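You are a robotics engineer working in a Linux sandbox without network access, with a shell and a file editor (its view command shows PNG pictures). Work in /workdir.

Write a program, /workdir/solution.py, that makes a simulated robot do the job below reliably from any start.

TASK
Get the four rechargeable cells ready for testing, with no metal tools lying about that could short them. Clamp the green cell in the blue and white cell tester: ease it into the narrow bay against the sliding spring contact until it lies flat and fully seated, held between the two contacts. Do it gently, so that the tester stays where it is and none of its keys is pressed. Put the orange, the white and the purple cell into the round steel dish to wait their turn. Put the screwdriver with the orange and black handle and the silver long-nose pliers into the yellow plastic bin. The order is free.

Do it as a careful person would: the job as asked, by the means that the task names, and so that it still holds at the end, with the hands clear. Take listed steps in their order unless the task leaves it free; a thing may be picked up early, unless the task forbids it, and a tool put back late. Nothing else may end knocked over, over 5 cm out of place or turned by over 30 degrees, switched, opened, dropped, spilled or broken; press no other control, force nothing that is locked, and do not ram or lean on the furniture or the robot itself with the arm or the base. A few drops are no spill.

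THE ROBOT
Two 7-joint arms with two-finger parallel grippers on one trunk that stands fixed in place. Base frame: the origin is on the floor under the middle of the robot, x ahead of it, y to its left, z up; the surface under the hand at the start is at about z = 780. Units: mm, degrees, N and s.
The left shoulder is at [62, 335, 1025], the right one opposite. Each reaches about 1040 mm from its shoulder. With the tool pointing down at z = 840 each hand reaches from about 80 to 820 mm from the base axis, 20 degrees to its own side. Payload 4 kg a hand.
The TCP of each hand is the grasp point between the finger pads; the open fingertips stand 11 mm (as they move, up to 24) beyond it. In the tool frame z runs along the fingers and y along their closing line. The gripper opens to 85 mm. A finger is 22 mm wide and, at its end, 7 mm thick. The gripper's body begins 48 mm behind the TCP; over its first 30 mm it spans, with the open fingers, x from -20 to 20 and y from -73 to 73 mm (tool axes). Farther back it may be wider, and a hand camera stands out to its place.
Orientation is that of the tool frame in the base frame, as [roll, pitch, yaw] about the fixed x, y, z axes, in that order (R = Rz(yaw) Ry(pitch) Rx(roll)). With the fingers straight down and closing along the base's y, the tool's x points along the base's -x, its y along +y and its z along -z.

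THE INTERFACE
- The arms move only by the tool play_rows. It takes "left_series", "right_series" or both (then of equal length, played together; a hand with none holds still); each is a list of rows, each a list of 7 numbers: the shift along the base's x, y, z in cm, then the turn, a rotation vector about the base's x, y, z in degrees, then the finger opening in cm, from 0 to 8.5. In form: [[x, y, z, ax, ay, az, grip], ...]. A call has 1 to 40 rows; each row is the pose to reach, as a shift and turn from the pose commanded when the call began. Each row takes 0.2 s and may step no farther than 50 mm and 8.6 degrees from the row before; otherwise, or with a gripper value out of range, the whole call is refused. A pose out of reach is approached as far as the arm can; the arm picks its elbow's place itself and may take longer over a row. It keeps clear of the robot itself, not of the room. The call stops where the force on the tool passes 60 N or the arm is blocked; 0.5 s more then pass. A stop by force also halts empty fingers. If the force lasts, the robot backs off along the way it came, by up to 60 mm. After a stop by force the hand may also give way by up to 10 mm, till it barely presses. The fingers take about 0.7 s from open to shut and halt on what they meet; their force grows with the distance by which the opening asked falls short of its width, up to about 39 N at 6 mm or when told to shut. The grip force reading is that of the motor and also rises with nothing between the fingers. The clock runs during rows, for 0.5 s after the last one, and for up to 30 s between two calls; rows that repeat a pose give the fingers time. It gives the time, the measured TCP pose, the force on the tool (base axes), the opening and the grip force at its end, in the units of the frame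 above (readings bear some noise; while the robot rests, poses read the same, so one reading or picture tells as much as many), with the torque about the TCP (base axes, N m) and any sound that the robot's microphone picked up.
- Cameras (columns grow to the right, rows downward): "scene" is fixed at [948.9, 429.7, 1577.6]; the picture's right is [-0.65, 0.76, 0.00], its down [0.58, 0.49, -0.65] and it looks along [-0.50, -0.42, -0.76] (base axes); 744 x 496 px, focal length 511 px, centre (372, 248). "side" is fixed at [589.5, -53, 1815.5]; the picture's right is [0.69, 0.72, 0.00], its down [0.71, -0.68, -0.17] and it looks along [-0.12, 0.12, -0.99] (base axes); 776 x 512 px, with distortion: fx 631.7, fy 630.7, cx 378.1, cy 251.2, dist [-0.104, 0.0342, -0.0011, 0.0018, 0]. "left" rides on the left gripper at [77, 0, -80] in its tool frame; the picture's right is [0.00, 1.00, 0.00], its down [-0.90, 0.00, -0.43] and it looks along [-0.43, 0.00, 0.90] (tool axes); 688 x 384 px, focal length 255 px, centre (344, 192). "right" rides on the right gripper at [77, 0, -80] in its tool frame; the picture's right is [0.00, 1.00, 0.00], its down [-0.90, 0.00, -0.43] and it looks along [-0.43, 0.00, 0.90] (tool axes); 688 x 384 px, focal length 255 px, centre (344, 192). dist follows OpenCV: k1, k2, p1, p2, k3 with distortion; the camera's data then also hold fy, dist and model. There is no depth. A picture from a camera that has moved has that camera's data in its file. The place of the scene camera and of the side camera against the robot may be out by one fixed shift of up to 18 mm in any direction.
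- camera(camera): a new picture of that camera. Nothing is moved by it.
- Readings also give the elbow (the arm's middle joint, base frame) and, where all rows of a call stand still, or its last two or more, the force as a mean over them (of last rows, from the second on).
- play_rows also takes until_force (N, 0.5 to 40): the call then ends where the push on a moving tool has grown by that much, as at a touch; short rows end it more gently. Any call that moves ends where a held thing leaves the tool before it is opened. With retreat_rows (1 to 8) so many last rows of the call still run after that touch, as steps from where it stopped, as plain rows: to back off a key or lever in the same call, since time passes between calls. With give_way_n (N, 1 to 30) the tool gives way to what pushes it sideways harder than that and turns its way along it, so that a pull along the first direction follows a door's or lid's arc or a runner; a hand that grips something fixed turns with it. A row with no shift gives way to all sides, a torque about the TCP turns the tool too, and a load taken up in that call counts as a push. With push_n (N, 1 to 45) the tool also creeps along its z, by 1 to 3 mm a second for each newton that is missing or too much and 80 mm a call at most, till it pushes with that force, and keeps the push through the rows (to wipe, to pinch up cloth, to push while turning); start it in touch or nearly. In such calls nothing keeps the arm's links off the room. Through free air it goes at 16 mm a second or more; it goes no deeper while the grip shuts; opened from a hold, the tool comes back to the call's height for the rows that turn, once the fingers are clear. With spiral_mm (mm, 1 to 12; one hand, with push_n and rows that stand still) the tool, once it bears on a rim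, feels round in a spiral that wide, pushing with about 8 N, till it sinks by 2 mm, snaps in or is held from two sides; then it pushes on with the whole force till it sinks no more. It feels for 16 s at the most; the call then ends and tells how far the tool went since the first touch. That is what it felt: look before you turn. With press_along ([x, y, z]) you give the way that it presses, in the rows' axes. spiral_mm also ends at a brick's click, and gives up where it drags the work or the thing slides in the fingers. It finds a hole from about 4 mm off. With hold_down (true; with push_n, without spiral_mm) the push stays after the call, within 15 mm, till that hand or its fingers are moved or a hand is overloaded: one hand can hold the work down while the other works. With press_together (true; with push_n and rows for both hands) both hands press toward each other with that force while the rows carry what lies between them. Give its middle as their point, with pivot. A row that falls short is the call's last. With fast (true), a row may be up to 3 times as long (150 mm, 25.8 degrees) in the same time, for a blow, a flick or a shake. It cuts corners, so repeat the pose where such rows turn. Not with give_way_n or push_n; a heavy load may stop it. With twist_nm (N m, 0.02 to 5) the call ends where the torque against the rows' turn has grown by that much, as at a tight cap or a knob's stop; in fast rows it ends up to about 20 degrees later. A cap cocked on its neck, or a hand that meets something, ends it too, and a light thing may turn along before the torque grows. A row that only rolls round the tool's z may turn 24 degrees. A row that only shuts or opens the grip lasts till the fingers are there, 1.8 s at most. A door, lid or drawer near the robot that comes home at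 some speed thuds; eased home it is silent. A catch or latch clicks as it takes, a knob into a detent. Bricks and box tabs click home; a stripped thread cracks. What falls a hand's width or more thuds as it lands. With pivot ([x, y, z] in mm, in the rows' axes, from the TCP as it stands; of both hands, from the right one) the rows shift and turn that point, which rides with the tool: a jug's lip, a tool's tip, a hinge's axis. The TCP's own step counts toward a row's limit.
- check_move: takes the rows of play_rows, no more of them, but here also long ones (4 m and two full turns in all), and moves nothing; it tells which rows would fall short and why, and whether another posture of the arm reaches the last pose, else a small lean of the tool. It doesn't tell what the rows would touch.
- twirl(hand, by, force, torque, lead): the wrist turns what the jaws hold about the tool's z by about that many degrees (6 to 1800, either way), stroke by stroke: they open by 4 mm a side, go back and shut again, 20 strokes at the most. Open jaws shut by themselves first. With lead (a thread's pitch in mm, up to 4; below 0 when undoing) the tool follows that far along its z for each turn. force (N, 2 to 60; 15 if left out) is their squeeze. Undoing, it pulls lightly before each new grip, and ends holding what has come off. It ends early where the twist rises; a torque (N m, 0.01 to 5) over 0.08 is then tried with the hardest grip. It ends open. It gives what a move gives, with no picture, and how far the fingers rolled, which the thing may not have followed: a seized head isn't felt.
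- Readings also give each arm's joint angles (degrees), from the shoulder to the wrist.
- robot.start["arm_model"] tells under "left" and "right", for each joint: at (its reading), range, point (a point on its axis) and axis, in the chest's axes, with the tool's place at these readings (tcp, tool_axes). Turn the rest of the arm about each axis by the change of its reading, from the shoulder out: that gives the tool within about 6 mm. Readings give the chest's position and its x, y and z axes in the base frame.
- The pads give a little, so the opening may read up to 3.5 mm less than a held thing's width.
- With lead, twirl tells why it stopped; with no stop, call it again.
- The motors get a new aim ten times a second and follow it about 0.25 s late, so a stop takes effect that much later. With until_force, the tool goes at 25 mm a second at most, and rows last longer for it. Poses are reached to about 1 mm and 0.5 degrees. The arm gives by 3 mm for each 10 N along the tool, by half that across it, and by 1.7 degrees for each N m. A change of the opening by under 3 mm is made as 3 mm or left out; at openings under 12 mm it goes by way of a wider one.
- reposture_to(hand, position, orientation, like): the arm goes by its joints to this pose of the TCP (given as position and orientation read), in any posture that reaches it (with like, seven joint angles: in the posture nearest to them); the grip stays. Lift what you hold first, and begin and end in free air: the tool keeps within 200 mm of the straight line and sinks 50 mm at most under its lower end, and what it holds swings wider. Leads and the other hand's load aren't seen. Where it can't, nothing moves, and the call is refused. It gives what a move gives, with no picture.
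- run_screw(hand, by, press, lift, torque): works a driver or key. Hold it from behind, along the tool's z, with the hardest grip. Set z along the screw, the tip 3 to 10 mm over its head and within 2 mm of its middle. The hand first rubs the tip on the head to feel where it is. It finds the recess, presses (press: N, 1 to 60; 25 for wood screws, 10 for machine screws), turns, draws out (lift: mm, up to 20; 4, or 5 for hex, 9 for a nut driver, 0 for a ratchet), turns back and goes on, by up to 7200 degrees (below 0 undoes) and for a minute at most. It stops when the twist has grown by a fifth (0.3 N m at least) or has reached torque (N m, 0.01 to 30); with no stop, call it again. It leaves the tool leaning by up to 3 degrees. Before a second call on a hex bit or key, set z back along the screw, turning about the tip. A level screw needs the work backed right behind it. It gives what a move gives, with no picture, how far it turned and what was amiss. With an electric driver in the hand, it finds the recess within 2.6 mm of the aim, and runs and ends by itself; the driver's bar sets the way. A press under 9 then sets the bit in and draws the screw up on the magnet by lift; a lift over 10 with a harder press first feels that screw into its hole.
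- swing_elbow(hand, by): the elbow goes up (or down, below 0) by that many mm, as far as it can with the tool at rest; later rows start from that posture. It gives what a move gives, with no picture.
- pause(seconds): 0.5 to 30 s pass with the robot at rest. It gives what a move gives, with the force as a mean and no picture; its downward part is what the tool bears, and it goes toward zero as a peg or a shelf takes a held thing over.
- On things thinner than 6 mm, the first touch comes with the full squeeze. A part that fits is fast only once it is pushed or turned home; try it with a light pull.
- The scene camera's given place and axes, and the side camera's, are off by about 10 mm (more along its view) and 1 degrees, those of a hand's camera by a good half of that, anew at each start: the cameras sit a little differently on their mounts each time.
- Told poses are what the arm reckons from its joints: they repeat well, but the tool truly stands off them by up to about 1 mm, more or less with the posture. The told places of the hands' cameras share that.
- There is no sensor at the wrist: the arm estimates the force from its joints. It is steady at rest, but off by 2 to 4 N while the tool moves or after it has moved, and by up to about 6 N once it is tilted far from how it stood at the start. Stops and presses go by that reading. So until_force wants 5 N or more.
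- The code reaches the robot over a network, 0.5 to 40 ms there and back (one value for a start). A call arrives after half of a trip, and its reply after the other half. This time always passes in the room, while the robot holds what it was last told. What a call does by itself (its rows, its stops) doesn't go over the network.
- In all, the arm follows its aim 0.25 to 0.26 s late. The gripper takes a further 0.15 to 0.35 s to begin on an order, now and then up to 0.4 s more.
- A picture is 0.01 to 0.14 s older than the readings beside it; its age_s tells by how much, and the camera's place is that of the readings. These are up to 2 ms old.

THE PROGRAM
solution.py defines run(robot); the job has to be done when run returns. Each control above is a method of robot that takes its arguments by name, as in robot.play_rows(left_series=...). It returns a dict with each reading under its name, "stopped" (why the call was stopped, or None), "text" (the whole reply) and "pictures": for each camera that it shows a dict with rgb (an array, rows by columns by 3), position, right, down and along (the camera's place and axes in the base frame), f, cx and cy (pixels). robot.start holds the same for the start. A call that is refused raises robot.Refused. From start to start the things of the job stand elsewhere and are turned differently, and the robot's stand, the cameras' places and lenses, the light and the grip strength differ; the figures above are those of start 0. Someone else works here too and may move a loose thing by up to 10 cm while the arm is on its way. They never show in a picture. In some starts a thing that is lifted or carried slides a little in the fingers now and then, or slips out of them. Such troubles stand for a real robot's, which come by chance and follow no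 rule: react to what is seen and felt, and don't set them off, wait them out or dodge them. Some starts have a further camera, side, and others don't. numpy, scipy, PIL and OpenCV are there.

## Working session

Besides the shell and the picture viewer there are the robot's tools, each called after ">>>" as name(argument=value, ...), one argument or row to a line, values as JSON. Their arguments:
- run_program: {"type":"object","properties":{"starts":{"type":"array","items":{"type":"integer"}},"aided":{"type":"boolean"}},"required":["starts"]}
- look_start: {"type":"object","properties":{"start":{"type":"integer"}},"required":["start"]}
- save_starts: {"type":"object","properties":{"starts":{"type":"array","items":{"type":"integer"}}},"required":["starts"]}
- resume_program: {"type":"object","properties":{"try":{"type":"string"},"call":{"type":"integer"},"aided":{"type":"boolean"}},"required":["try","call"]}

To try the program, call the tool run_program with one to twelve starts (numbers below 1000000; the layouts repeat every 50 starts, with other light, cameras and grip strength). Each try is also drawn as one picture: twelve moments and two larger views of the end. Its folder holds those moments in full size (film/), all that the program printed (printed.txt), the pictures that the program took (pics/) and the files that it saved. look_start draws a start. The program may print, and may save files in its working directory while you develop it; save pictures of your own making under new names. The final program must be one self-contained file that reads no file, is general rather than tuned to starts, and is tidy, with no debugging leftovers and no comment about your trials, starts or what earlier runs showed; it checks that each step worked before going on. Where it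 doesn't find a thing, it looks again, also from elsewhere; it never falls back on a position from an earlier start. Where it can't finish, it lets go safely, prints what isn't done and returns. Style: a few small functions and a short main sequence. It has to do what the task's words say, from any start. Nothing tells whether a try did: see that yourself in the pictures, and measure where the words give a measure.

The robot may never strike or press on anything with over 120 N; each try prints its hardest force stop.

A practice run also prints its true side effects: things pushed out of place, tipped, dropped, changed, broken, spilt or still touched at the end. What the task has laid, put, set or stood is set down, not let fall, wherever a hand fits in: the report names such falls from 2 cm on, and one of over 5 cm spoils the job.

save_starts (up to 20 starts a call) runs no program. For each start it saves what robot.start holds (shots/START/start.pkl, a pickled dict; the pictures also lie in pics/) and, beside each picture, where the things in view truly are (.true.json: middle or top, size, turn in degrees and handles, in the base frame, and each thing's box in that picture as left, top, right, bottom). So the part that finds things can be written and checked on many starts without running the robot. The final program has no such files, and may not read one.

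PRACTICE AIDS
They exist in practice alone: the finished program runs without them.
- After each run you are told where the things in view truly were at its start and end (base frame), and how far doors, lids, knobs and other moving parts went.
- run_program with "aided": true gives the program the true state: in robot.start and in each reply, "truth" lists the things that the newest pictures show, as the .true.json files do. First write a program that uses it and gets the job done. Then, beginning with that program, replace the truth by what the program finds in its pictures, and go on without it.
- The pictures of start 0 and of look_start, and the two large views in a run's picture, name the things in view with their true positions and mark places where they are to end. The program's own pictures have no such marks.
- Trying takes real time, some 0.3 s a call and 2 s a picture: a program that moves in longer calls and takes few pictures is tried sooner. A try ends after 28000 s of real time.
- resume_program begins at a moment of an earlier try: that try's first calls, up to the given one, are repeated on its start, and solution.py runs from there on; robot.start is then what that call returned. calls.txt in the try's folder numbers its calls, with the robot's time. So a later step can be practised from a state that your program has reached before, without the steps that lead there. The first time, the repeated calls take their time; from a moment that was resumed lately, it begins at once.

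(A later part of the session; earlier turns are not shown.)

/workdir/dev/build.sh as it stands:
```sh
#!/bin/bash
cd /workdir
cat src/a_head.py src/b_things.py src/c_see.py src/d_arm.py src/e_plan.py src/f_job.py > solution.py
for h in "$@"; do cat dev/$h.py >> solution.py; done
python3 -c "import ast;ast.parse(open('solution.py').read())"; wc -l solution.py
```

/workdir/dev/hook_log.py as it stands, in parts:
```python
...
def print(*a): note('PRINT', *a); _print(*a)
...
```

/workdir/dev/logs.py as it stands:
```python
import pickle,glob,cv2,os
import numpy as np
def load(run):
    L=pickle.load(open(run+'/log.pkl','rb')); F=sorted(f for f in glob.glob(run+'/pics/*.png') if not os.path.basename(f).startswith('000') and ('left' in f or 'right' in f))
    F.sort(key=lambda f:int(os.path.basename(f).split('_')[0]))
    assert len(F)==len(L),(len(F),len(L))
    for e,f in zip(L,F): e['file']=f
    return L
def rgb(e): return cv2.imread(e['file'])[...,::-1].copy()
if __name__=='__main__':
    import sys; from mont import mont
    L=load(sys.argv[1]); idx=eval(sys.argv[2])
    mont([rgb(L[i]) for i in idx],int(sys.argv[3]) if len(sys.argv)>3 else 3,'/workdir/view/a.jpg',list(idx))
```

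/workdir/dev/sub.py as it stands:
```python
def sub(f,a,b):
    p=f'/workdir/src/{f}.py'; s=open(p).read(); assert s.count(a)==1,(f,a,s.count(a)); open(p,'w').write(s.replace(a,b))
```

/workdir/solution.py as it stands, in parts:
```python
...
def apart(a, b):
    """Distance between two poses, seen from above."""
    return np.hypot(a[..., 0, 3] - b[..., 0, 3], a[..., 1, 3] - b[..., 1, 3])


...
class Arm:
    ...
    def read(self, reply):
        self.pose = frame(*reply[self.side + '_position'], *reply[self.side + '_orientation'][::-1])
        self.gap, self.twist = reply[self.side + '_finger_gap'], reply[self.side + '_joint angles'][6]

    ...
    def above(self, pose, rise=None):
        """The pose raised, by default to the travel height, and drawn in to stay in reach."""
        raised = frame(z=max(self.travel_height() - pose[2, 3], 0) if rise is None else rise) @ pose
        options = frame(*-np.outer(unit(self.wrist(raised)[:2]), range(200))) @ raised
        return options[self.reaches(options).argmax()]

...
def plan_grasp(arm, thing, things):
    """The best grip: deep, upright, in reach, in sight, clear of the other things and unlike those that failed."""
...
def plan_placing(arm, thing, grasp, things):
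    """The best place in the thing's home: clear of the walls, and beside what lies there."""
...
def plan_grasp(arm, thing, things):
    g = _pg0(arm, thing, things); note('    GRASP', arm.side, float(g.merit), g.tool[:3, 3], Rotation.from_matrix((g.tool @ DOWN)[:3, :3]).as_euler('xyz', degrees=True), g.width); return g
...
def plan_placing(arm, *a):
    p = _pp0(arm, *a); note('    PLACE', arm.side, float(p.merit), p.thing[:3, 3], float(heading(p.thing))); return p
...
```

View /workdir/runs/066_start22/film.png

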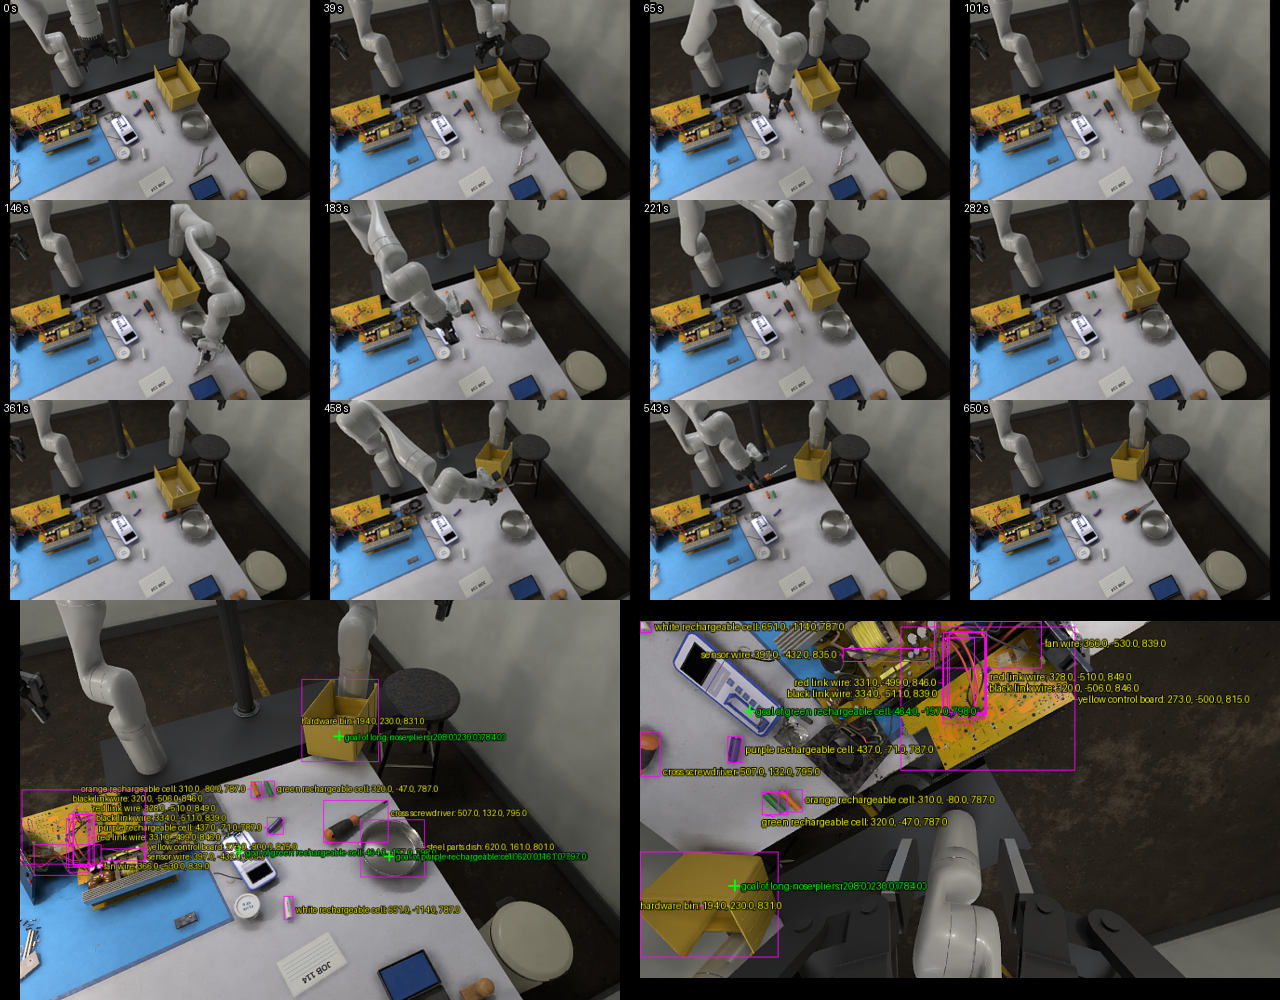

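>>> run_program(
  starts=[22,72,13],
  aided=true,
)

```text
start 22: the program ran to its end; ended at 553 s after 211 calls; force stops 0; side effects: none; picture: runs/067_start22/film.png
truly, at the start (base frame, mm): green rechargeable cell middle [320.0, -47.0, 787.0], turned 90.0 degrees; cell tester bay top [464.0, -157.0, 798.0], turned -78.0 degrees; orange rechargeable cell middle [310.0, -80.0, 787.0], turned -90.0 degrees; steel parts dish middle [620.0, 160.0, 801.0], turned -90.0 degrees; white rechargeable cell middle [651.0, -114.0, 787.0], turned 77.0 degrees; purple rechargeable cell middle [437.0, -71.0, 787.0], turned -151.0 degrees; cross screwdriver middle [491.0, -2.0, 795.0], turned 4.0 degrees; hardware bin middle [385.0, 165.0, 842.0], turned -90.0 degrees; long-nose pliers middle [776.0, 104.0, 783.0], turned -164.0 degrees; tester off button middle [458.0, -179.0, 800.0], slid to -0.0 (shut 0.0, open 2.0); tester zero button middle [470.0, -176.0, 800.0], slid to -0.0 (shut 0.0, open 2.0); tester hold button middle [482.0, -175.0, 800.0], slid to -0.0 (shut 0.0, open 2.0); tester test button middle [495.0, -173.0, 800.0], slid to -0.0 (shut 0.0, open 2.0); tester on button middle [509.0, -171.0, 800.0], slid to -0.0 (shut 0.0, open 2.0); inlet wire middle [364.0, -293.0, 817.0]; earth wire middle [375.0, -283.0, 806.0]
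truly, at the end (base frame, mm): green rechargeable cell middle [320.0, -47.0, 787.0], turned 90.0 degrees; cell tester bay top [464.0, -157.0, 798.0], turned -78.0 degrees; orange rechargeable cell middle [310.0, -80.0, 787.0], turned -90.0 degrees; steel parts dish middle [620.0, 160.0, 801.0], turned -90.0 degrees; white rechargeable cell middle [651.0, -114.0, 787.0], turned 77.0 degrees; purple rechargeable cell middle [437.0, -71.0, 787.0], turned -151.0 degrees; cross screwdriver middle [373.0, 160.0, 800.0], turned -150.0 degrees; hardware bin middle [385.0, 165.0, 842.0], turned -90.0 degrees; long-nose pliers middle [367.0, 190.0, 788.0], turned 78.0 degrees; red link wire middle [328.0, -510.0, 849.0]; black link wire middle [320.0, -506.0, 846.0]; red link wire middle [331.0, -499.0, 846.0]; black link wire middle [334.0, -511.0, 839.0]; yellow control board middle [273.0, -500.0, 815.0], turned -90.0 degrees; fan wire middle [366.0, -530.0, 839.0]; sensor wire middle [397.0, -432.0, 835.0]
truly, parts that move: tester off button slides from 0 (shut) to 2 (open) mm: -0 at the start, -0 to -0 on the way, -0 at the end; tester zero button slides from 0 (shut) to 2 (open) mm: -0 at the start, -0 to -0 on the way, -0 at the end; tester hold button slides from 0 (shut) to 2 (open) mm: -0 at the start, -0 to -0 on the way, -0 at the end; tester test button slides from 0 (shut) to 2 (open) mm: -0 at the start, -0 to -0 on the way, -0 at the end; tester on button slides from 0 (shut) to 2 (open) mm: -0 at the start, -0 to -0 on the way, -0 at the end; pliers handle turns from 0 (shut) to 28 (open) degrees: -0 at the start, -0 to 0.4 on the way, 0 at the end; mains fan rotor turns from 0 (shut) to 360 (open) degrees: -0 at the start, -0 to -0 on the way, -0 at the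 end; tester spring contact slides from 0 (shut) to 4 (open) mm: -0 at the start, -0 to -0 on the way, -0 at the end

start 72: the program ran to its end; ended at 159 s after 51 calls; force stops 0; side effects: none; picture: runs/067_start72/film.png
truly, at the start (base frame, mm): green rechargeable cell middle [320.0, -47.0, 787.0], turned 90.0 degrees; cell tester bay top [464.0, -157.0, 798.0], turned -78.0 degrees; orange rechargeable cell middle [310.0, -80.0, 787.0], turned -90.0 degrees; steel parts dish middle [620.0, 160.0, 801.0], turned -90.0 degrees; white rechargeable cell middle [651.0, -114.0, 787.0], turned 77.0 degrees; purple rechargeable cell middle [437.0, -71.0, 787.0], turned -151.0 degrees; cross screwdriver middle [491.0, -2.0, 795.0], turned 4.0 degrees; hardware bin middle [385.0, 165.0, 842.0], turned -90.0 degrees; long-nose pliers middle [776.0, 104.0, 783.0], turned -164.0 degrees; inlet wire middle [364.0, -293.0, 817.0]; tester off button middle [458.0, -179.0, 800.0], slid to -0.0 (shut 0.0, open 2.0); tester zero button middle [470.0, -176.0, 800.0], slid to -0.0 (shut 0.0, open 2.0); earth wire middle [375.0, -283.0, 806.0]; tester hold button middle [482.0, -175.0, 800.0], slid to -0.0 (shut 0.0, open 2.0); tester test button middle [495.0, -173.0, 800.0], slid to -0.0 (shut 0.0, open 2.0); brown live wire middle [362.0, -296.0, 806.0]
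truly, at the end (base frame, mm): green rechargeable cell middle [320.0, -47.0, 787.0], turned 90.0 degrees; cell tester bay top [464.0, -157.0, 798.0], turned -78.0 degrees; orange rechargeable cell middle [310.0, -80.0, 787.0], turned -90.0 degrees; steel parts dish middle [620.0, 160.0, 801.0], turned -90.0 degrees; white rechargeable cell middle [651.0, -114.0, 787.0], turned 77.0 degrees; purple rechargeable cell middle [437.0, -71.0, 787.0], turned -151.0 degrees; cross screwdriver middle [491.0, -2.0, 795.0], turned 4.0 degrees; hardware bin middle [385.0, 165.0, 842.0], turned -90.0 degrees; long-nose pliers middle [756.0, 58.0, 784.0], turned -140.0 degrees; red link wire middle [328.0, -510.0, 849.0]; black link wire middle [320.0, -506.0, 846.0]; red link wire middle [331.0, -499.0, 846.0]; black link wire middle [334.0, -511.0, 839.0]; yellow control board middle [273.0, -500.0, 815.0], turned -90.0 degrees; fan wire middle [366.0, -530.0, 839.0]; sensor wire middle [397.0, -432.0, 835.0]
truly, parts that move: tester off button slides from 0 (shut) to 2 (open) mm: -0 at the start, -0 to -0 on the way, -0 at the end; tester zero button slides from 0 (shut) to 2 (open) mm: -0 at the start, -0 to -0 on the way, -0 at the end; tester hold button slides from 0 (shut) to 2 (open) mm: -0 at the start, -0 to -0 on the way, -0 at the end; tester test button slides from 0 (shut) to 2 (open) mm: -0 at the start, -0 to -0 on the way, -0 at the end; pliers handle turns from 0 (shut) to 28 (open) degrees: -0 at the start, -0 to 21.7 on the way, 21.7 at the end; mains fan rotor turns from 0 (shut) to 360 (open) degrees: -0 at the start, -0 to -0 on the way, -0 at the end; tester on button slides from 0 (shut) to 2 (open) mm: -0 at the start, -0 to -0 on the way, -0 at the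 end; tester spring contact slides from 0 (shut) to 4 (open) mm: -0 at the start, -0 to -0 on the way, -0 at the end
Stopped: the hand met something
Not done: the pliers could not be seen to lie in the bin.
Not done: the screwdriver could not be seen to lie in the bin.
Not done: the white cell could not be seen to lie in the dish.
Not done: the purple cell could not be seen to lie in the dish.
Not done: the orange cell could not be seen to lie in the dish.
Not done: the green cell could not be seen to lie in the tester.

start 13: the program ran to its end; ended at 659 s after 256 calls; force stops 0; side effects: none; picture: runs/067_start13/film.png
truly, at the start (base frame, mm): green rechargeable cell middle [376.0, 28.0, 787.0], turned -139.0 degrees; cell tester bay top [514.0, -157.0, 798.0], turned -78.0 degrees; orange rechargeable cell middle [346.0, -85.0, 787.0], turned -109.0 degrees; steel parts dish middle [670.0, 160.0, 801.0], turned -90.0 degrees; white rechargeable cell middle [700.0, -100.0, 787.0], turned -90.0 degrees; purple rechargeable cell middle [508.0, -47.0, 787.0], turned -177.0 degrees; cross screwdriver middle [615.0, 30.0, 795.0], turned 177.0 degrees; hardware bin middle [435.0, 165.0, 842.0], turned -90.0 degrees; long-nose pliers middle [810.0, 174.0, 783.0], turned 9.0 degrees; inlet wire middle [414.0, -293.0, 817.0]; earth wire middle [425.0, -283.0, 806.0]; tester off button middle [508.0, -179.0, 800.0], slid to -0.0 (shut 0.0, open 2.0); mains fan rotor middle [373.0, -253.0, 800.0], turned to -0.0 degrees (shut 0.0, open 360.0); brown live wire middle [412.0, -296.0, 806.0]; tester zero button middle [520.0, -176.0, 800.0], slid to -0.0 (shut 0.0, open 2.0); tester hold button middle [532.0, -175.0, 800.0], slid to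 -0.0 (shut 0.0, open 2.0)
truly, at the end (base frame, mm): green rechargeable cell middle [376.0, 28.0, 787.0], turned -139.0 degrees; cell tester bay top [514.0, -157.0, 798.0], turned -78.0 degrees; orange rechargeable cell middle [346.0, -85.0, 787.0], turned -109.0 degrees; steel parts dish middle [669.0, 163.0, 801.0], turned -95.0 degrees; white rechargeable cell middle [700.0, -100.0, 787.0], turned -90.0 degrees; purple rechargeable cell middle [508.0, -47.0, 787.0], turned -177.0 degrees; cross screwdriver middle [446.0, 156.0, 804.0], turned -36.0 degrees; hardware bin middle [449.0, 164.0, 842.0], turned -92.0 degrees; long-nose pliers middle [462.0, 146.0, 788.0], turned -91.0 degrees; black link wire middle [370.0, -506.0, 846.0]; red link wire middle [378.0, -510.0, 849.0]; red link wire middle [381.0, -499.0, 846.0]; yellow control board middle [323.0, -500.0, 815.0], turned -90.0 degrees; black link wire middle [384.0, -511.0, 839.0]; fan wire middle [416.0, -530.0, 839.0]; black aluminium charger case middle [331.0, -485.0, 802.0], turned -90.0 degrees
truly, parts that move: tester off button slides from 0 (shut) to 2 (open) mm: -0 at the start, -0 to -0 on the way, -0 at the end; mains fan rotor turns from 0 (shut) to 360 (open) degrees: -0 at the start, -0 to -0 on the way, -0 at the end; tester zero button slides from 0 (shut) to 2 (open) mm: -0 at the start, -0 to -0 on the way, -0 at the end; tester hold button slides from 0 (shut) to 2 (open) mm: -0 at the start, -0 to -0 on the way, -0 at the end; pliers handle turns from 0 (shut) to 28 (open) degrees: -0 at the start, -0 to -0 on the way, 0 at the end; tester on button slides from 0 (shut) to 2 (open) mm: -0 at the start, -0 to -0 on the way, -0 at the end; tester test button slides from 0 (shut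) to 2 (open) mm: -0 at the start, -0 to -0 on the way, -0 at the end; tester spring contact slides from 0 (shut) to 4 (open) mm: -0 at the start, -0 to -0 on the way, -0 at the end
```

```bash
cd /workdir; tail -32 runs/067_start72/log.txt | cut -c1-170; echo ------; grep -nE "JOB|DROP|PRINT|GRASP|PLACE|ASKEW|SPOT bin|JUMP" runs/067_start13/log.txt | cut -c1-150 | head -90
```

```text
    SPOT orange cell 0.97 [310.  -81.3 780. ] 179.7 err [-0.  -1.3  0. ] -0.3  
    SPOT purple cell 0.93 [437.3 -71.7 780. ] 119.0 err [ 0.8 -0.1  0. ] 0.0  
    SPOT white cell 0.85 [ 651.8 -115.7  780. ] 167.1 err [-1.2  1.5  0. ] 0.1  
    SPOT screwdriver 0.89 [434.9  -7.4 780. ] 3.5 err [ 1.7 -1.5  0. ] -0.5  
    SPOT pliers 0.86 [802.9  80.8 780. ] -62.3 err [ 1.3 -1.1  0.5] -0.7  
    GRASP left 4.6 [-58.  -23.   24.1] [   0.    3. -158.] 7
    PLACE left 12.1 [ 7.8 24.5  3.5] -0.0
    GRASP right -15.7 [-74.8 -36.6  27.4] [20.  0.  8.] 7
    PLACE right -4.4 [  7.8 -12.3   3.5] -30.0
   136.3 right travel/park/swing/follow [ 249.3 -449.5 1149.7] gap 85.3 F [ 0.6 -1.7 -1.9] j7 5.0  
   140.4 left pick_up/travel/swing/follow [716.  132.5 989.4] gap 85.3 F [-0.1  1.1 -0.2] j7 25.5  
   142.7 left pick_up/set_grip/move/follow [716.7 132.7 990.4] gap 22.4 F [0.2 1.6 0.1] j7 25.5  
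LOOK 16 transfer/pick_up/confirm/look
    SPOT dish 0.83 [618.3 160.8 780. ] -60.1 err [-1.7  0.8  0. ] 0.0  
    SPOT pliers 0.91 [803.8  80.2 780. ] -62.4 err [ 2.2 -0.7  0.5] -0.8  
   149.0 left pick_up/lower/move/follow [754.6 121.8 853.9] gap 22.4 F [-0.8  0.6  0.1] j7 25.8  
LOOK 17 transfer/pick_up/confirm/look
    SPOT dish 0.59 [622.5 157.7 780. ] -60.6 err [ 2.5 -2.3  0. ] 0.0  
    SPOT pliers 0.86 [801.8  82.2 780. ] -62.1 err [-0.5 -1.4  0.5] -0.5  
   149.9 left transfer/pick_up/move/follow [754.  122.7 844.5] gap 22.4 F [-0.7  2.   0.4] j7 26.0  
   152.0 left pick_up/lower/move/follow [755.6 122.9 809.8] gap 22.8 F [-1.7  2.2  6.6] j7 26.3  
PRINT Stopped: the hand met something
   153.1 left swing/rise/move/follow [754.4 123.  834.2] gap 22.8 F [-0.1  0.7 -1.4] j7 26.1  
   154.7 left swing/rise/move/follow [716.  134.1 989.8] gap 22.4 F [-0.5  0.7 -0.1] j7 25.5  
   158.8 left stand_clear/park/swing/follow [ 249.7  450.  1150. ] gap 22.8 F [1.9 1.4 0.4] j7 5.3  
PRINT Not done: the pliers could not be seen to lie in the bin.
PRINT Not done: the screwdriver could not be seen to lie in the bin.
PRINT Not done: the white cell could not be seen to lie in the dish.
PRINT Not done: the purple cell could not be seen to lie in the dish.
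PRINT Not done: the orange cell could not be seen to lie in the dish.
PRINT Not done: the green cell could not be seen to lie in the tester.
REAL 134.8 CPU 20.2
------
6:    SPOT bin 0.93 [428.9 157.  780. ] -0.32 err [-6.1 -8.   0. ] -0.3 BAD  
52:    GRASP left 2.2 [ 0.3 -0.  24.6] [-0.  9. -0.] 17
53:    PLACE left 7.5 [-15.7  -0.    3.5] -170.0
54:    GRASP right -37.4 [-68.2  33.4  26.6] [-12. -32. -22.] 7
55:    PLACE right 2.6 [54.9 24.5  3.5] 40.0
80:DROP pliers [677.7 159. ]
81:JOB pliers
145:ASKEW pliers dish [676.7 120.9 817.2] 17.9 true [665.0, 128.0, 815.0] 162
146:    GRASP left 7.8 [-3.   0.  23.7] [  0.  -0. 180.] 17
147:    PLACE left 7.6 [7.8 0.  3.5] -20.0
148:    GRASP right 4.9 [-13.7   0.   20.6] [  0.  32. 180.] 17
149:    PLACE right 7.8 [54.9 30.6  3.5] 40.0
155:    SPOT screwdriver 0.84 [662.7 -18.2 780. ] 152.6 err [-0.1  0.5  7. ] -5.4 JUMP 46 
157:PRINT pliers: the screwdriver moved
173:ASKEW pliers dish [676.8 121.3 817.3] 17.2 true [665.0, 128.0, 815.0] 162
174:    GRASP left 7.6 [-3.   0.  23.7] [ 0. -0. -0.] 17
175:    PLACE left 8.9 [-15.7  -0.    3.5] -170.0
176:    GRASP right 5.2 [-13.7  -0.   20.6] [  0.  32. 180.] 17
177:    PLACE right 7.8 [54.9 30.6  3.5] 40.0
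199:    PLACE left 8.9 [-15.7  -0.    3.5] -170.0
205:    SPOT bin 0.00   
207:PRINT pliers: lost sight of the bin
224:    SPOT bin 0.00   
240:    SPOT bin 0.93 [465.4 164.6 780. ] -0.14 err [-0.6 -0.4  0. ] -0.1  
241:    PLACE left 8.9 [-15.7   0.    3.5] 170.0
248:    SPOT bin 0.91 [465.6 164.9 780. ] -0.08 err [-0.4 -0.1  0. ] -0.1  
256:    SPOT bin 0.72 [465.4 164.9 780. ] -0.02 err [-0.6 -0.1  0. ] -0.0  
267:    GRASP left 8.0 [-0.   0.  28.5] [ 0. -0. -0.] 32
268:    PLACE left 6.2 [-54.9  -0.    3.5] 20.0
269:    GRASP right 8.0 [-0.   0.  28.5] [ 0. -0. -0.] 32
270:    PLACE right 7.2 [-54.9  -0.    3.5] -20.0
299:DROP screwdriver [667.4 158.3]
300:JOB screwdriver
328:ASKEW screwdriver dish [659.3  72.5 795. ] 0.0 true [661.0, 78.0, 792.0] 101
329:    GRASP left 8.0 [ 0.   0.  28.5] [ 0. -0. -0.] 32
330:    PLACE left 6.2 [-54.9  -0.    3.5] 20.0
331:    GRASP right 7.5 [-0.   1.2 28.5] [-5. -0.  0.] 32
332:    PLACE right 7.2 [-54.9  -0.    3.5] -20.0
358:    PLACE right 7.2 [-54.9  -0.    3.5] -20.0
364:    SPOT bin 0.78 [447.6 164.7 780. ] -2.3 err [-1.5  0.6  0. ] -0.3 JUMP 18 
368:    SPOT pliers 0.90 [432.5 164.9 783.5] 167.1 err [-55.7  10.8  -1. ] 154.7 BAD JUMP 18 
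369:PRINT screwdriver: the bin moved
370:    PLACE right 7.3 [-54.9  18.4   3.5] -30.0
375:    SPOT bin 0.96 [448.8 164.5 780. ] -2.3 err [-0.2  0.5  0. ] -0.3  
383:    SPOT bin 0.92 [449.9 164.4 780. ] -2.4 err [0.9 0.4 0. ] -0.4  
393:    SPOT screwdriver 0.76 [401.8 190.1 783.5] -32.7 err [ 2.2  1.6 -5.5] 3.3 JUMP 8 
```

```bash
cd /workdir; grep -nE "JOB|DROP|PRINT|GRASP|PLACE|ASKEW|JUMP" runs/067_start22/log.txt | cut -c1-150 | head -50; cat dev/mont.py | head -30
```

```text
52:    GRASP left 4.6 [-58.  -23.   24.1] [   0.    3. -158.] 7
53:    PLACE left 12.1 [ 7.8 24.5  3.5] -0.0
54:    GRASP right -16.9 [-74.8 -36.6  27.4] [20.  0.  8.] 7
55:    PLACE right -4.4 [  7.8 -12.2   3.5] -30.0
78:DROP pliers [631.1 139. ]
79:JOB pliers
139:ASKEW pliers dish [589.4 199.3 821.3] 19.4 true [597.0, 208.0, 820.0] 161
140:    GRASP left 7.8 [-3.   0.  23.7] [  0.  -0. 180.] 17
141:    PLACE left 7.6 [7.8 0.  3.5] -20.0
142:    GRASP right 5.0 [-3.  -1.8 23.6] [ 5. -0. -0.] 17
143:    PLACE right 9.4 [-62.7 -12.2   3.5] -150.0
165:    PLACE left 7.6 [7.8 0.  3.5] -20.0
186:    GRASP left 7.5 [10.   0.  28.5] [  0.  -0. 180.] 32
187:    PLACE left 5.4 [39.2 24.5  3.5] -150.0
188:    GRASP right 7.5 [10.   0.  28.5] [  0.  -0. 180.] 32
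189:    PLACE right 6.9 [ 47.  -12.2   3.5] 160.0
222:DROP screwdriver [600.3 159.3]
223:JOB screwdriver
262:ASKEW screwdriver dish [615.3 110.4 821.8] 10.1 true [616.0, 107.0, 818.0] 174
263:    GRASP left 5.0 [10.   5.7 27.3] [ 25.   0. 180.] 32
264:    PLACE left 5.3 [39.2 24.5  3.5] -150.0
265:    GRASP right -0.36 [13.5  0.  28.1] [-0. 15. -0.] 32
266:    PLACE right 8.7 [ 39.2 -18.4   3.5] 150.0
290:    PLACE left 5.6 [39.2 24.5  3.5] -150.0
import cv2,numpy as np,pickle,sys
def mont(ims,cols,out,labels=None):
    ims=[i.copy() for i in ims]
    for k,i in enumerate(ims): cv2.putText(i,str(labels[k] if labels else k),(5,20),0,.6,(255,0,0),2)
    while len(ims)%cols: ims.append(ims[0]*0)
    cv2.imwrite(out,np.vstack([np.hstack(ims[i:i+cols]) for i in range(0,len(ims),cols)])[...,::-1])
if __name__=='__main__':
    S=pickle.load(open(sys.argv[1],'rb')); a,b=int(sys.argv[2]),int(sys.argv[3])
    idx=list(range(len(S)))[a:b]
    mont([S[i]['pic']['rgb'] for i in idx],int(sys.argv[4]) if len(sys.argv)>4 else 3,'/workdir/view/a.jpg',idx)
```

```bash
cd /workdir; ls runs/067_start72/film runs/067_start72/pics | head -60; tail -12 runs/067_start72/calls.txt | cut -c1-260; cat dev/vis.py | head -40
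```

```text
runs/067_start72/film:
00_0s.png
01_14s.png
02_27s.png
03_52s.png
04_59s.png
05_72s.png
06_84s.png
07_102s.png
08_108s.png
09_136s.png
10_149s.png
11_159s.png

runs/067_start72/pics:
000_left.json
000_left.png
000_right.json
000_right.png
000_scene.json
000_scene.png
000_side.json
000_side.png
005_left.json
005_left.png
007_left.json
007_left.png
010_left.json
010_left.png
012_left.json
012_left.png
015_left.json
015_left.png
017_left.json
017_left.png
021_right.json
021_right.png
024_right.json
024_right.png
028_right.json
028_right.png
032_right.json
032_right.png
036_right.json
036_right.png
040_right.json
040_right.png
044_left.json
044_left.png
047_left.json
047_left.png
051_right.json
051_right.png
053_right.json
053_right.png
058_left.json
058_left.png
061_left.json
061_left.png
40 118.2 s camera
41 136.3 s reposture_to
42 140.4 s reposture_to
43 142.7 s play_rows
44 142.7 s camera
45 149.0 s play_rows
46 149.1 s camera
47 149.9 s play_rows
48 152.0 s play_rows
49 153.1 s play_rows
50 154.7 s play_rows
51 158.8 s reposture_to
import sys,time; sys.path.insert(0,'/workdir/dev')
from logs import *; from tr import *; from mont import mont
exec(''.join(open(f'/workdir/src/{f}.py').read() for f in ('a_head','b_things','c_see')))
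from types import SimpleNamespace as NS
Grasp=namedtuple('Grasp','merit tool width')
SH={'tester':tester_shape(),'bin':bin_shape(),'dish':dish_shape(),'screwdriver':screwdriver_shape(),'pliers':pliers_shape(0),**{c+' cell':cell_shape(c,(10,) if c=="green" else (0,-12,12)) for c in('green','orange','purple','white')}}
M0=frame(77,0,-80,yaw=90,roll=-25.4)
def view(e,arm,hide=True):
    arm.pose,arm.gap=e['tool'],e['gap']; arm.load=NS(shape=SH[e['load']]) if e['load'] else None; arm.grasp=Grasp(*e['grasp'][:3]) if e['grasp'] else None
    im=rgb(e); v=View({**e['pic'],'rgb':im},arm); v.rgb=im
    if arm.load and hide: v.hide(inverse(arm.grasp.tool@arm.mount),arm.load.shape.body)
    return v
def tpose(e,name):
    t=true_xyzyaw(name,e['truth'])
    return None if t is None else frame(*t)
def arms_of(run):
    M=pickle.load(open('/workdir/dev/mounts.pkl','rb'))[run]
    return {s:NS(mount=M[s],calibrated=True) for s in M}
def err(name,T,P):
    d=inverse(T)@P; a=heading(d)
    if 'cell' in name: a=(a+90)%180-90
    if name=='dish': a=0; d=P-T
    return np.array([d[0,3],d[1,3],a])
def draw(v,shape,pose,span=2,k=3,local=False,box=None):
    im=cv2.resize(v.rgb,None,fx=k,fy=k,interpolation=cv2.INTER_CUBIC); P=pose if local else v.local(pose); pts=[]
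    for line in shape.edges:
        t=trace(v,line,P,span)
        if t:
            for a,b,w in zip(v.pixels(carry(P,t.points)),t.pixels,t.weights):
                cv2.circle(im,(a*k).astype(int).tolist(),1,(255,0,0),-1); cv2.circle(im,(b*k).astype(int).tolist(),1,(0,255,0) if w>.6 else (0,0,255),-1); pts.append(a*k)
    if box:
        c=(np.min(pts,0)+np.max(pts,0))/2 if pts else np.array(im.shape[1::-1])/2; h=max(np.ptp(pts,axis=0).max()*.6+20,50) if pts else 500
        im=cv2.resize(cv2.getRectSubPix(im,(int(2*h),int(2*h)),tuple(map(float,c))),(box,box),interpolation=cv2.INTER_AREA)
    return im

def make():
    tester,dish,tub=Thing('tester',tester_shape()),Thing('dish',dish_shape()),Thing('bin',bin_shape())
    job=[Thing('pliers',*map(pliers_shape,(0,7,14,21,28)),home=tub),Thing('screwdriver',screwdriver_shape(),home=tub)]+[Thing(c+' cell',cell_shape(c,(10,) if c=="green" else (0,-12,12)),home=tester if c=='green' else dish) for c in ('white','purple','orange','green')]
    return {t.name:t for t in [tub,dish,tester]+job[::-1]}
```

```bash
cd /workdir; python3 - <<'E'
import cv2,numpy as np,glob
d='runs/067_start72/'
p=sorted(glob.glob(d+'pics/*_left.png'))[-2:]
a=[cv2.imread(x) for x in p]
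f=[cv2.imread(d+'film/'+x) for x in ('10_149s.png','11_159s.png')]
print(f[0].shape,p)
h,w=f[0].shape[:2]
f=[cv2.resize(x[int(h*.55):,int(w*.45):int(w*.95)],(688,412)) for x in f]
cv2.imwrite('view/a.jpg',np.vstack([np.hstack(a),np.hstack(f)]))
E
python3 - <<'E'
import pickle
L=pickle.load(open('/workdir/runs/067_start72/log.pkl','rb'))
for e in L[-2:]:
    print({k:v for k,v in e['truth'].items() if 'plier' in k})
E
```

```text
(400, 640, 3) ['runs/067_start72/pics/058_left.png', 'runs/067_start72/pics/061_left.png']
{'long-nose pliers': {'name': 'long-nose pliers', 'centre': [776.0, 104.0, 783.0], 'size': [60.0, 143.0, 7.0], 'yaw': -164.0, 'tilt': 0, 'foot_top_z': [780.0, 787.0]}, 'pliers handle': {'name': 'pliers handle', 'centre': [796.0, 119.0, 784.0], 'handles': [[793.0, 155.0, 783.0]], 'moves': 'turns', 'axis': [0.0, 0.0, -1.0], 'pivot': [803.0, 81.0, 784.0], 'now': -0.0, 'shut_open': [0.0, 28.0]}}
{'long-nose pliers': {'name': 'long-nose pliers', 'centre': [776.0, 104.0, 783.0], 'size': [60.0, 143.0, 7.0], 'yaw': -164.0, 'tilt': 0, 'foot_top_z': [780.0, 787.0]}, 'pliers handle': {'name': 'pliers handle', 'centre': [796.0, 119.0, 784.0], 'handles': [[793.0, 155.0, 783.0]], 'moves': 'turns', 'axis': [0.0, 0.0, -1.0], 'pivot': [803.0, 81.0, 784.0], 'now': -0.0, 'shut_open': [0.0, 28.0]}}
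```

View /workdir/view/a.jpg

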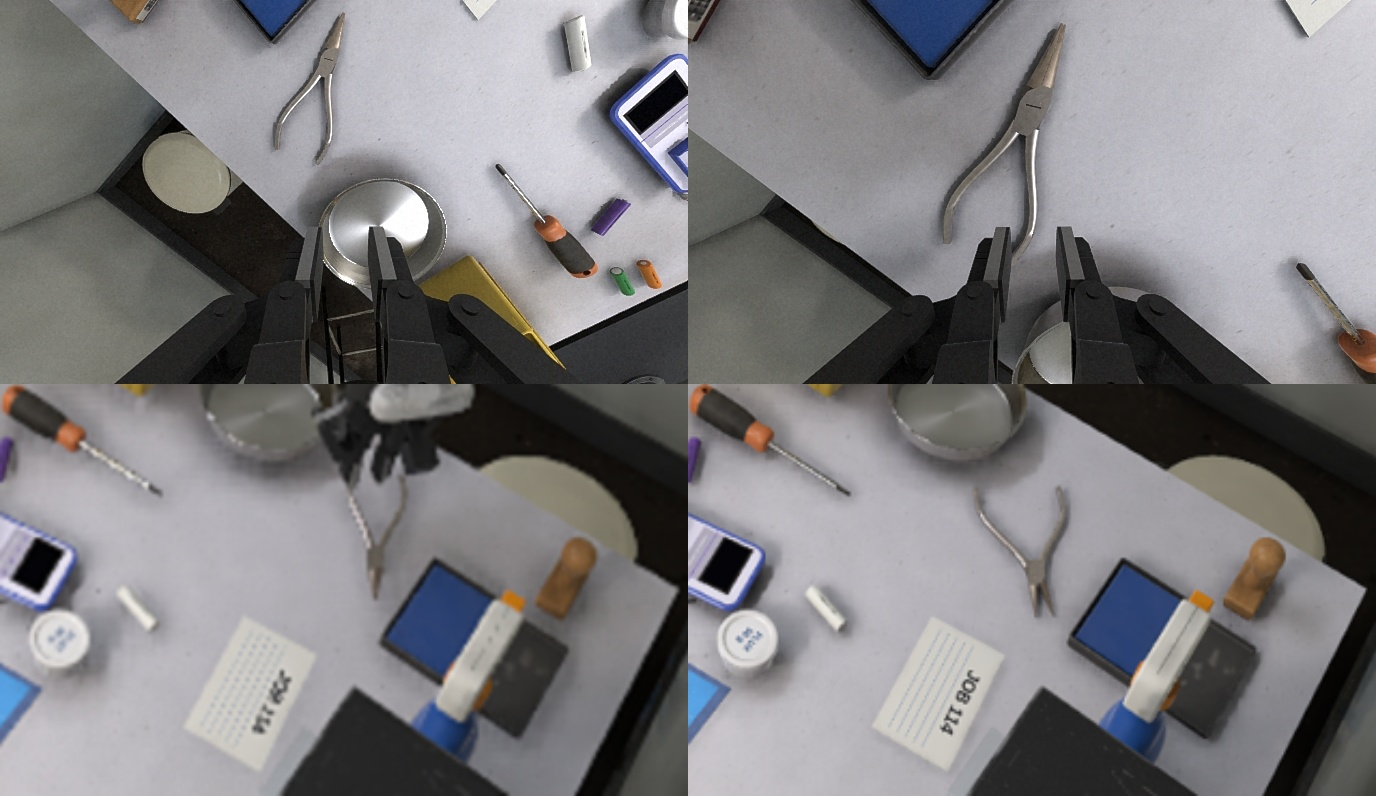

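```bash
cd /workdir; sed -n '178,207p;333,369p' runs/067_start13/log.txt | grep -v "SPOT [gowpt][ruhe]" | cut -c1-150; python3 - <<'E'
import pickle
L=pickle.load(open('/workdir/runs/067_start13/log.pkl','rb'))
last=None
for i,e in enumerate(L):
    t=e['truth'].get('hardware bin')
    if t and (t['centre'],t['yaw'])!=last: last=(t['centre'],t['yaw']); print(i,e['tag'],last)
E
```

```text
   371.2 left swing/rise/move/follow [626.1  73.9 990.5] gap 33.6 F [-0.3 -0.1  1.7] j7 -54.8  
   380.4 left pick_up/travel/swing/follow [694.2 147.8 990.4] gap 33.6 F [-0.6 -0.9 -0.6] j7 114.5  
   381.7 left pick_up/set_grip/move/follow [694.1 147.8 990.5] gap 33.6 F [-0.7 -0.9 -0.7] j7 114.5  
LOOK 44 bring_home/pick_up/confirm/look
    SPOT dish 0.67 [667.5 159.  780. ] 38.3 err [-2.5 -1.   0. ] 0.0  
    SPOT screwdriver 0.79 [662.1 -18.1 780. ] 154.8 err [0.5 0.5 7. ] -3.2  
    SPOT pliers 0.73 [693.4 142.2 806. ] 52.3 err [-51.   11.5  -5.5] 152.9 BAD  
   386.8 left pick_up/lower/move/follow [693.6 146.6 879.4] gap 33.6 F [-0.8  0.  -0.2] j7 119.3  
LOOK 45 bring_home/pick_up/confirm/look
    SPOT dish 0.71 [669.2 159.3 780. ] 37.9 err [-0.8 -0.7  0. ] 0.0  
    SPOT screwdriver 0.00   
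    SPOT pliers 0.69 [694.1 142.5 805.8] 52.5 err [-51.5  12.1  -5.7] 153.1 BAD  
   388.7 left bring_home/pick_up/move/follow [693.9 147.3 869. ] gap 33.6 F [-1.  -0.2  1. ] j7 119.7  
   390.9 left pick_up/lower/move/follow [694.4 147.  829. ] gap 33.6 F [-0.3  0.5  0.4] j7 120.8  
   392.8 left pick_up/set_grip/move/follow [694.5 147.  829.1] gap 16.3 F [-0.1  0.6  0.6] j7 120.8  
   394.1 left pick_up/lift/move/follow [694.  147.1 874. ] gap 16.3 F [-0.1  1.4 -0.9] j7 119.3  
   395.7 left pick_up/lift/move/follow [693.6  27.3 899. ] gap 16.3 F [-1.   0.2 -0.7] j7 107.6  
   396.8 left lift/rise/move/follow [676.9  32.4 989.7] gap 16.3 F [-0.3 -0.4 -3. ] j7 104.5  
LOOK 46 bring_home/pick_up/lift/look
    FIT gauge [0. 0. 0.] 0.79
    FIT gauge [-0.67  0.97 -1.76] 0.80
    PLACE left 8.9 [-15.7  -0.    3.5] -170.0
   406.0 left approach/travel/swing/follow [422.1  -5.3 990. ] gap 16.3 F [-0.2 -0.1 -1.5] j7 -52.2  
   408.1 left approach/travel/swing/follow [422.5 164.8 990.4] gap 16.3 F [ 0.2 -1.1 -1.4] j7 -39.7  
LOOK 47 put_away/approach/confirm/look
    FIT gauge [0. 0. 0.] 0.86
    FIT gauge [0.48 0.73 1.69] 0.90
    SPOT bin 0.00   
PRINT pliers: lost sight of the bin
   595.0 left swing/rise/move/follow [625.3  71.7 990. ] gap 85.1 F [-0.6 -0.6  0. ] j7 -53.6  
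   599.1 left travel/park/swing/follow [ 249.7  449.6 1150.2] gap 85.1 F [-0.2  0.1 -0.6] j7 5.0  
   603.5 right pick_up/travel/swing/follow [663.   14.4 990.4] gap 45.1 F [-1.4  0.3  1.7] j7 -69.8  
   604.8 right pick_up/set_grip/move/follow [663.1  14.1 990.3] gap 48.3 F [-1.4 -0.8  0.6] j7 -69.9  
LOOK 70 bring_home/pick_up/confirm/look
    SPOT dish 0.76 [669.7 160.3 780. ] 38.5 err [-0.3  0.3  0. ] 0.0  
    SPOT screwdriver 0.75 [699.7  34.8 780. ] 137.1 err [0.1 1.2 3. ] 4.1  
   611.3 right pick_up/lower/move/follow [698.   33.5 858.4] gap 48.3 F [-0.1 -0.9  3.5] j7 -69.7  
LOOK 71 bring_home/pick_up/confirm/look
    SPOT dish 0.77 [671.3 156.6 780. ] 38.3 err [ 1.3 -3.4  0. ] 0.0  
    SPOT screwdriver 0.64 [700.2  34.6 780. ] 136.9 err [-0.5  0.9  3. ] 3.9  
   612.3 right bring_home/pick_up/move/follow [699.2  34.1 849.1] gap 48.3 F [-1.  -0.5  1.7] j7 -70.1  
   614.5 right pick_up/lower/move/follow [699.   34.  808.2] gap 48.3 F [-1.7 -0.7 -1.3] j7 -69.5  
   616.4 right pick_up/set_grip/move/follow [699.   34.  808.4] gap 29.4 F [-1.5 -0.7 -1.2] j7 -69.5  
   617.7 right pick_up/lift/move/follow [699.6  34.1 853.7] gap 29.4 F [-0.5 -2.1 -2.1] j7 -70.1  
   618.4 right pick_up/lift/move/follow [699.6  33.9 853.3] gap 29.4 F [-0.8 -2.1 -1.5] j7 -70.2  
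   619.5 right lift/rise/move/follow [693.3  30.6 883.6] gap 29.4 F [-0.7 -1.3 -1.1] j7 -70.4  
   620.9 right lift/rise/move/follow [ 652.6    7.5 1017.2] gap 29.4 F [ 0.  -1.   0.2] j7 -70.3  
LOOK 72 bring_home/pick_up/lift/look
    FIT gauge [0. 0. 0.] 0.63
    FIT gauge [-1.32  0.84  1.14] 0.70
    PLACE right 7.2 [-54.9  -0.    3.5] -20.0
   631.6 right approach/travel/swing/follow [ 410.6   -5.  1017.1] gap 29.4 F [1.  0.7 0.2] j7 115.8  
   633.8 right approach/travel/swing/follow [ 410.1  165.5 1017.1] gap 29.4 F [-0.1 -2.7 -1.2] j7 110.9  
LOOK 73 put_away/approach/confirm/look
    FIT gauge [0. 0. 0.] 0.63
    FIT gauge [-1.11  0.36  1.94] 0.67
    SPOT bin 0.78 [447.6 164.7 780. ] -2.3 err [-1.5  0.6  0. ] -0.3 JUMP 18 
    SPOT dish 0.00   
    SPOT pliers 0.90 [432.5 164.9 783.5] 167.1 err [-55.7  10.8  -1. ] 154.7 BAD JUMP 18 
PRINT screwdriver: the bin moved
0 calibrate/scan/overlook/look ([435.0, 165.0, 842.0], -90.0)
36 transfer/rummage/overlook/look ([466.0, 165.0, 842.0], -90.0)
62 survey/scan/overlook/look ([465.0, 165.0, 842.0], -90.0)
72 bring_home/pick_up/lift/look ([449.0, 164.0, 842.0], -92.0)
```

```bash
cd /workdir/dev; python3 - <<'E'
from sub import sub
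sub('f_job', '''        grasp = plan_grasp(arm, thing, things)
        if not thing.home.clamps:
            options.append((grasp.merit + plan_placing(arm, thing, grasp, things).merit, arm, grasp))
        elif arm.side == 'right':
            options.append((grasp.merit, arm, grasp))
''', '''        grasp = plan_grasp(arm, thing, things)
        drawn_in = apart(arm.above(thing.pose @ grasp.tool), thing.pose @ grasp.tool)
        if not thing.home.clamps:
            options.append((grasp.merit + plan_placing(arm, thing, grasp, things).merit - drawn_in / 20, arm, grasp))
        elif arm.side == 'right':
            options.append((grasp.merit, arm, grasp))
''')
E
cd ..; dev/build.sh; awk 'length>120' solution.py | wc -l; grep -nE "truth|pickle|debug|note\(|open\(" solution.py; python3 -m pyflakes solution.py 2>/dev/null; cp solution.py dev/final_candidate4.py; rm -rf src_v4; cp -r src src_v4; grep -n -B3 "^# -----" solution.py | head -50
```

```text
1091 solution.py
0
30-    """A step did not work."""
31-
32-
33:# ---------------------------------------------------------------- geometry
--
118-    return room
119-
120-
121:# ---------------------------------------------------------------- the things
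--
257-        return np.linalg.norm(place, 2 if self.shape.round else np.inf) < 1
258-
259-
260:# ---------------------------------------------------------------- seeing
--
542-        thing.pose = thing.pose @ frame(*values[:2], 0, values[2])
543-    return match
544-
545:# ---------------------------------------------------------------- the arms
--
693-            raise Trouble('it has slipped from the fingers')
694-
695-
696:# ---------------------------------------------------------------- planning
--
784-
785-
786-
787:# ---------------------------------------------------------------- the job
```

```bash
cd /workdir; python3 - <<'E'
names=['a_head','b_things','c_see','d_arm','e_plan','f_job']
for i,n in enumerate(names):
    p=f'src/{n}.py'; s=open(p).read().strip('\n')+'\n'
    open(p,'w').write(('\n\n' if i else '')+s)
E
dev/build.sh; grep -n -B3 "^# -----" solution.py | grep -c '^[0-9]*-$'; cp solution.py dev/final_candidate4.py; rm -rf src_v4; cp -r src src_v4; python3 -c "
import ast,sys
t=ast.parse(open('solution.py').read())
names={n.id for n in ast.walk(t) if isinstance(n,ast.Name) and isinstance(n.ctx,ast.Load)}|{n.attr for n in ast.walk(t) if isinstance(n,ast.Attribute)}
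print([n.name for n in ast.walk(t) if isinstance(n,ast.FunctionDef) and n.name not in names])
print([x.id for n in t.body if isinstance(n,ast.Assign) for tt in n.targets for x in ast.walk(tt) if isinstance(x,ast.Name) and x.id not in names])
"
```

```text
1091 solution.py
12
['__init__', '__init__', '__init__']
[]
```

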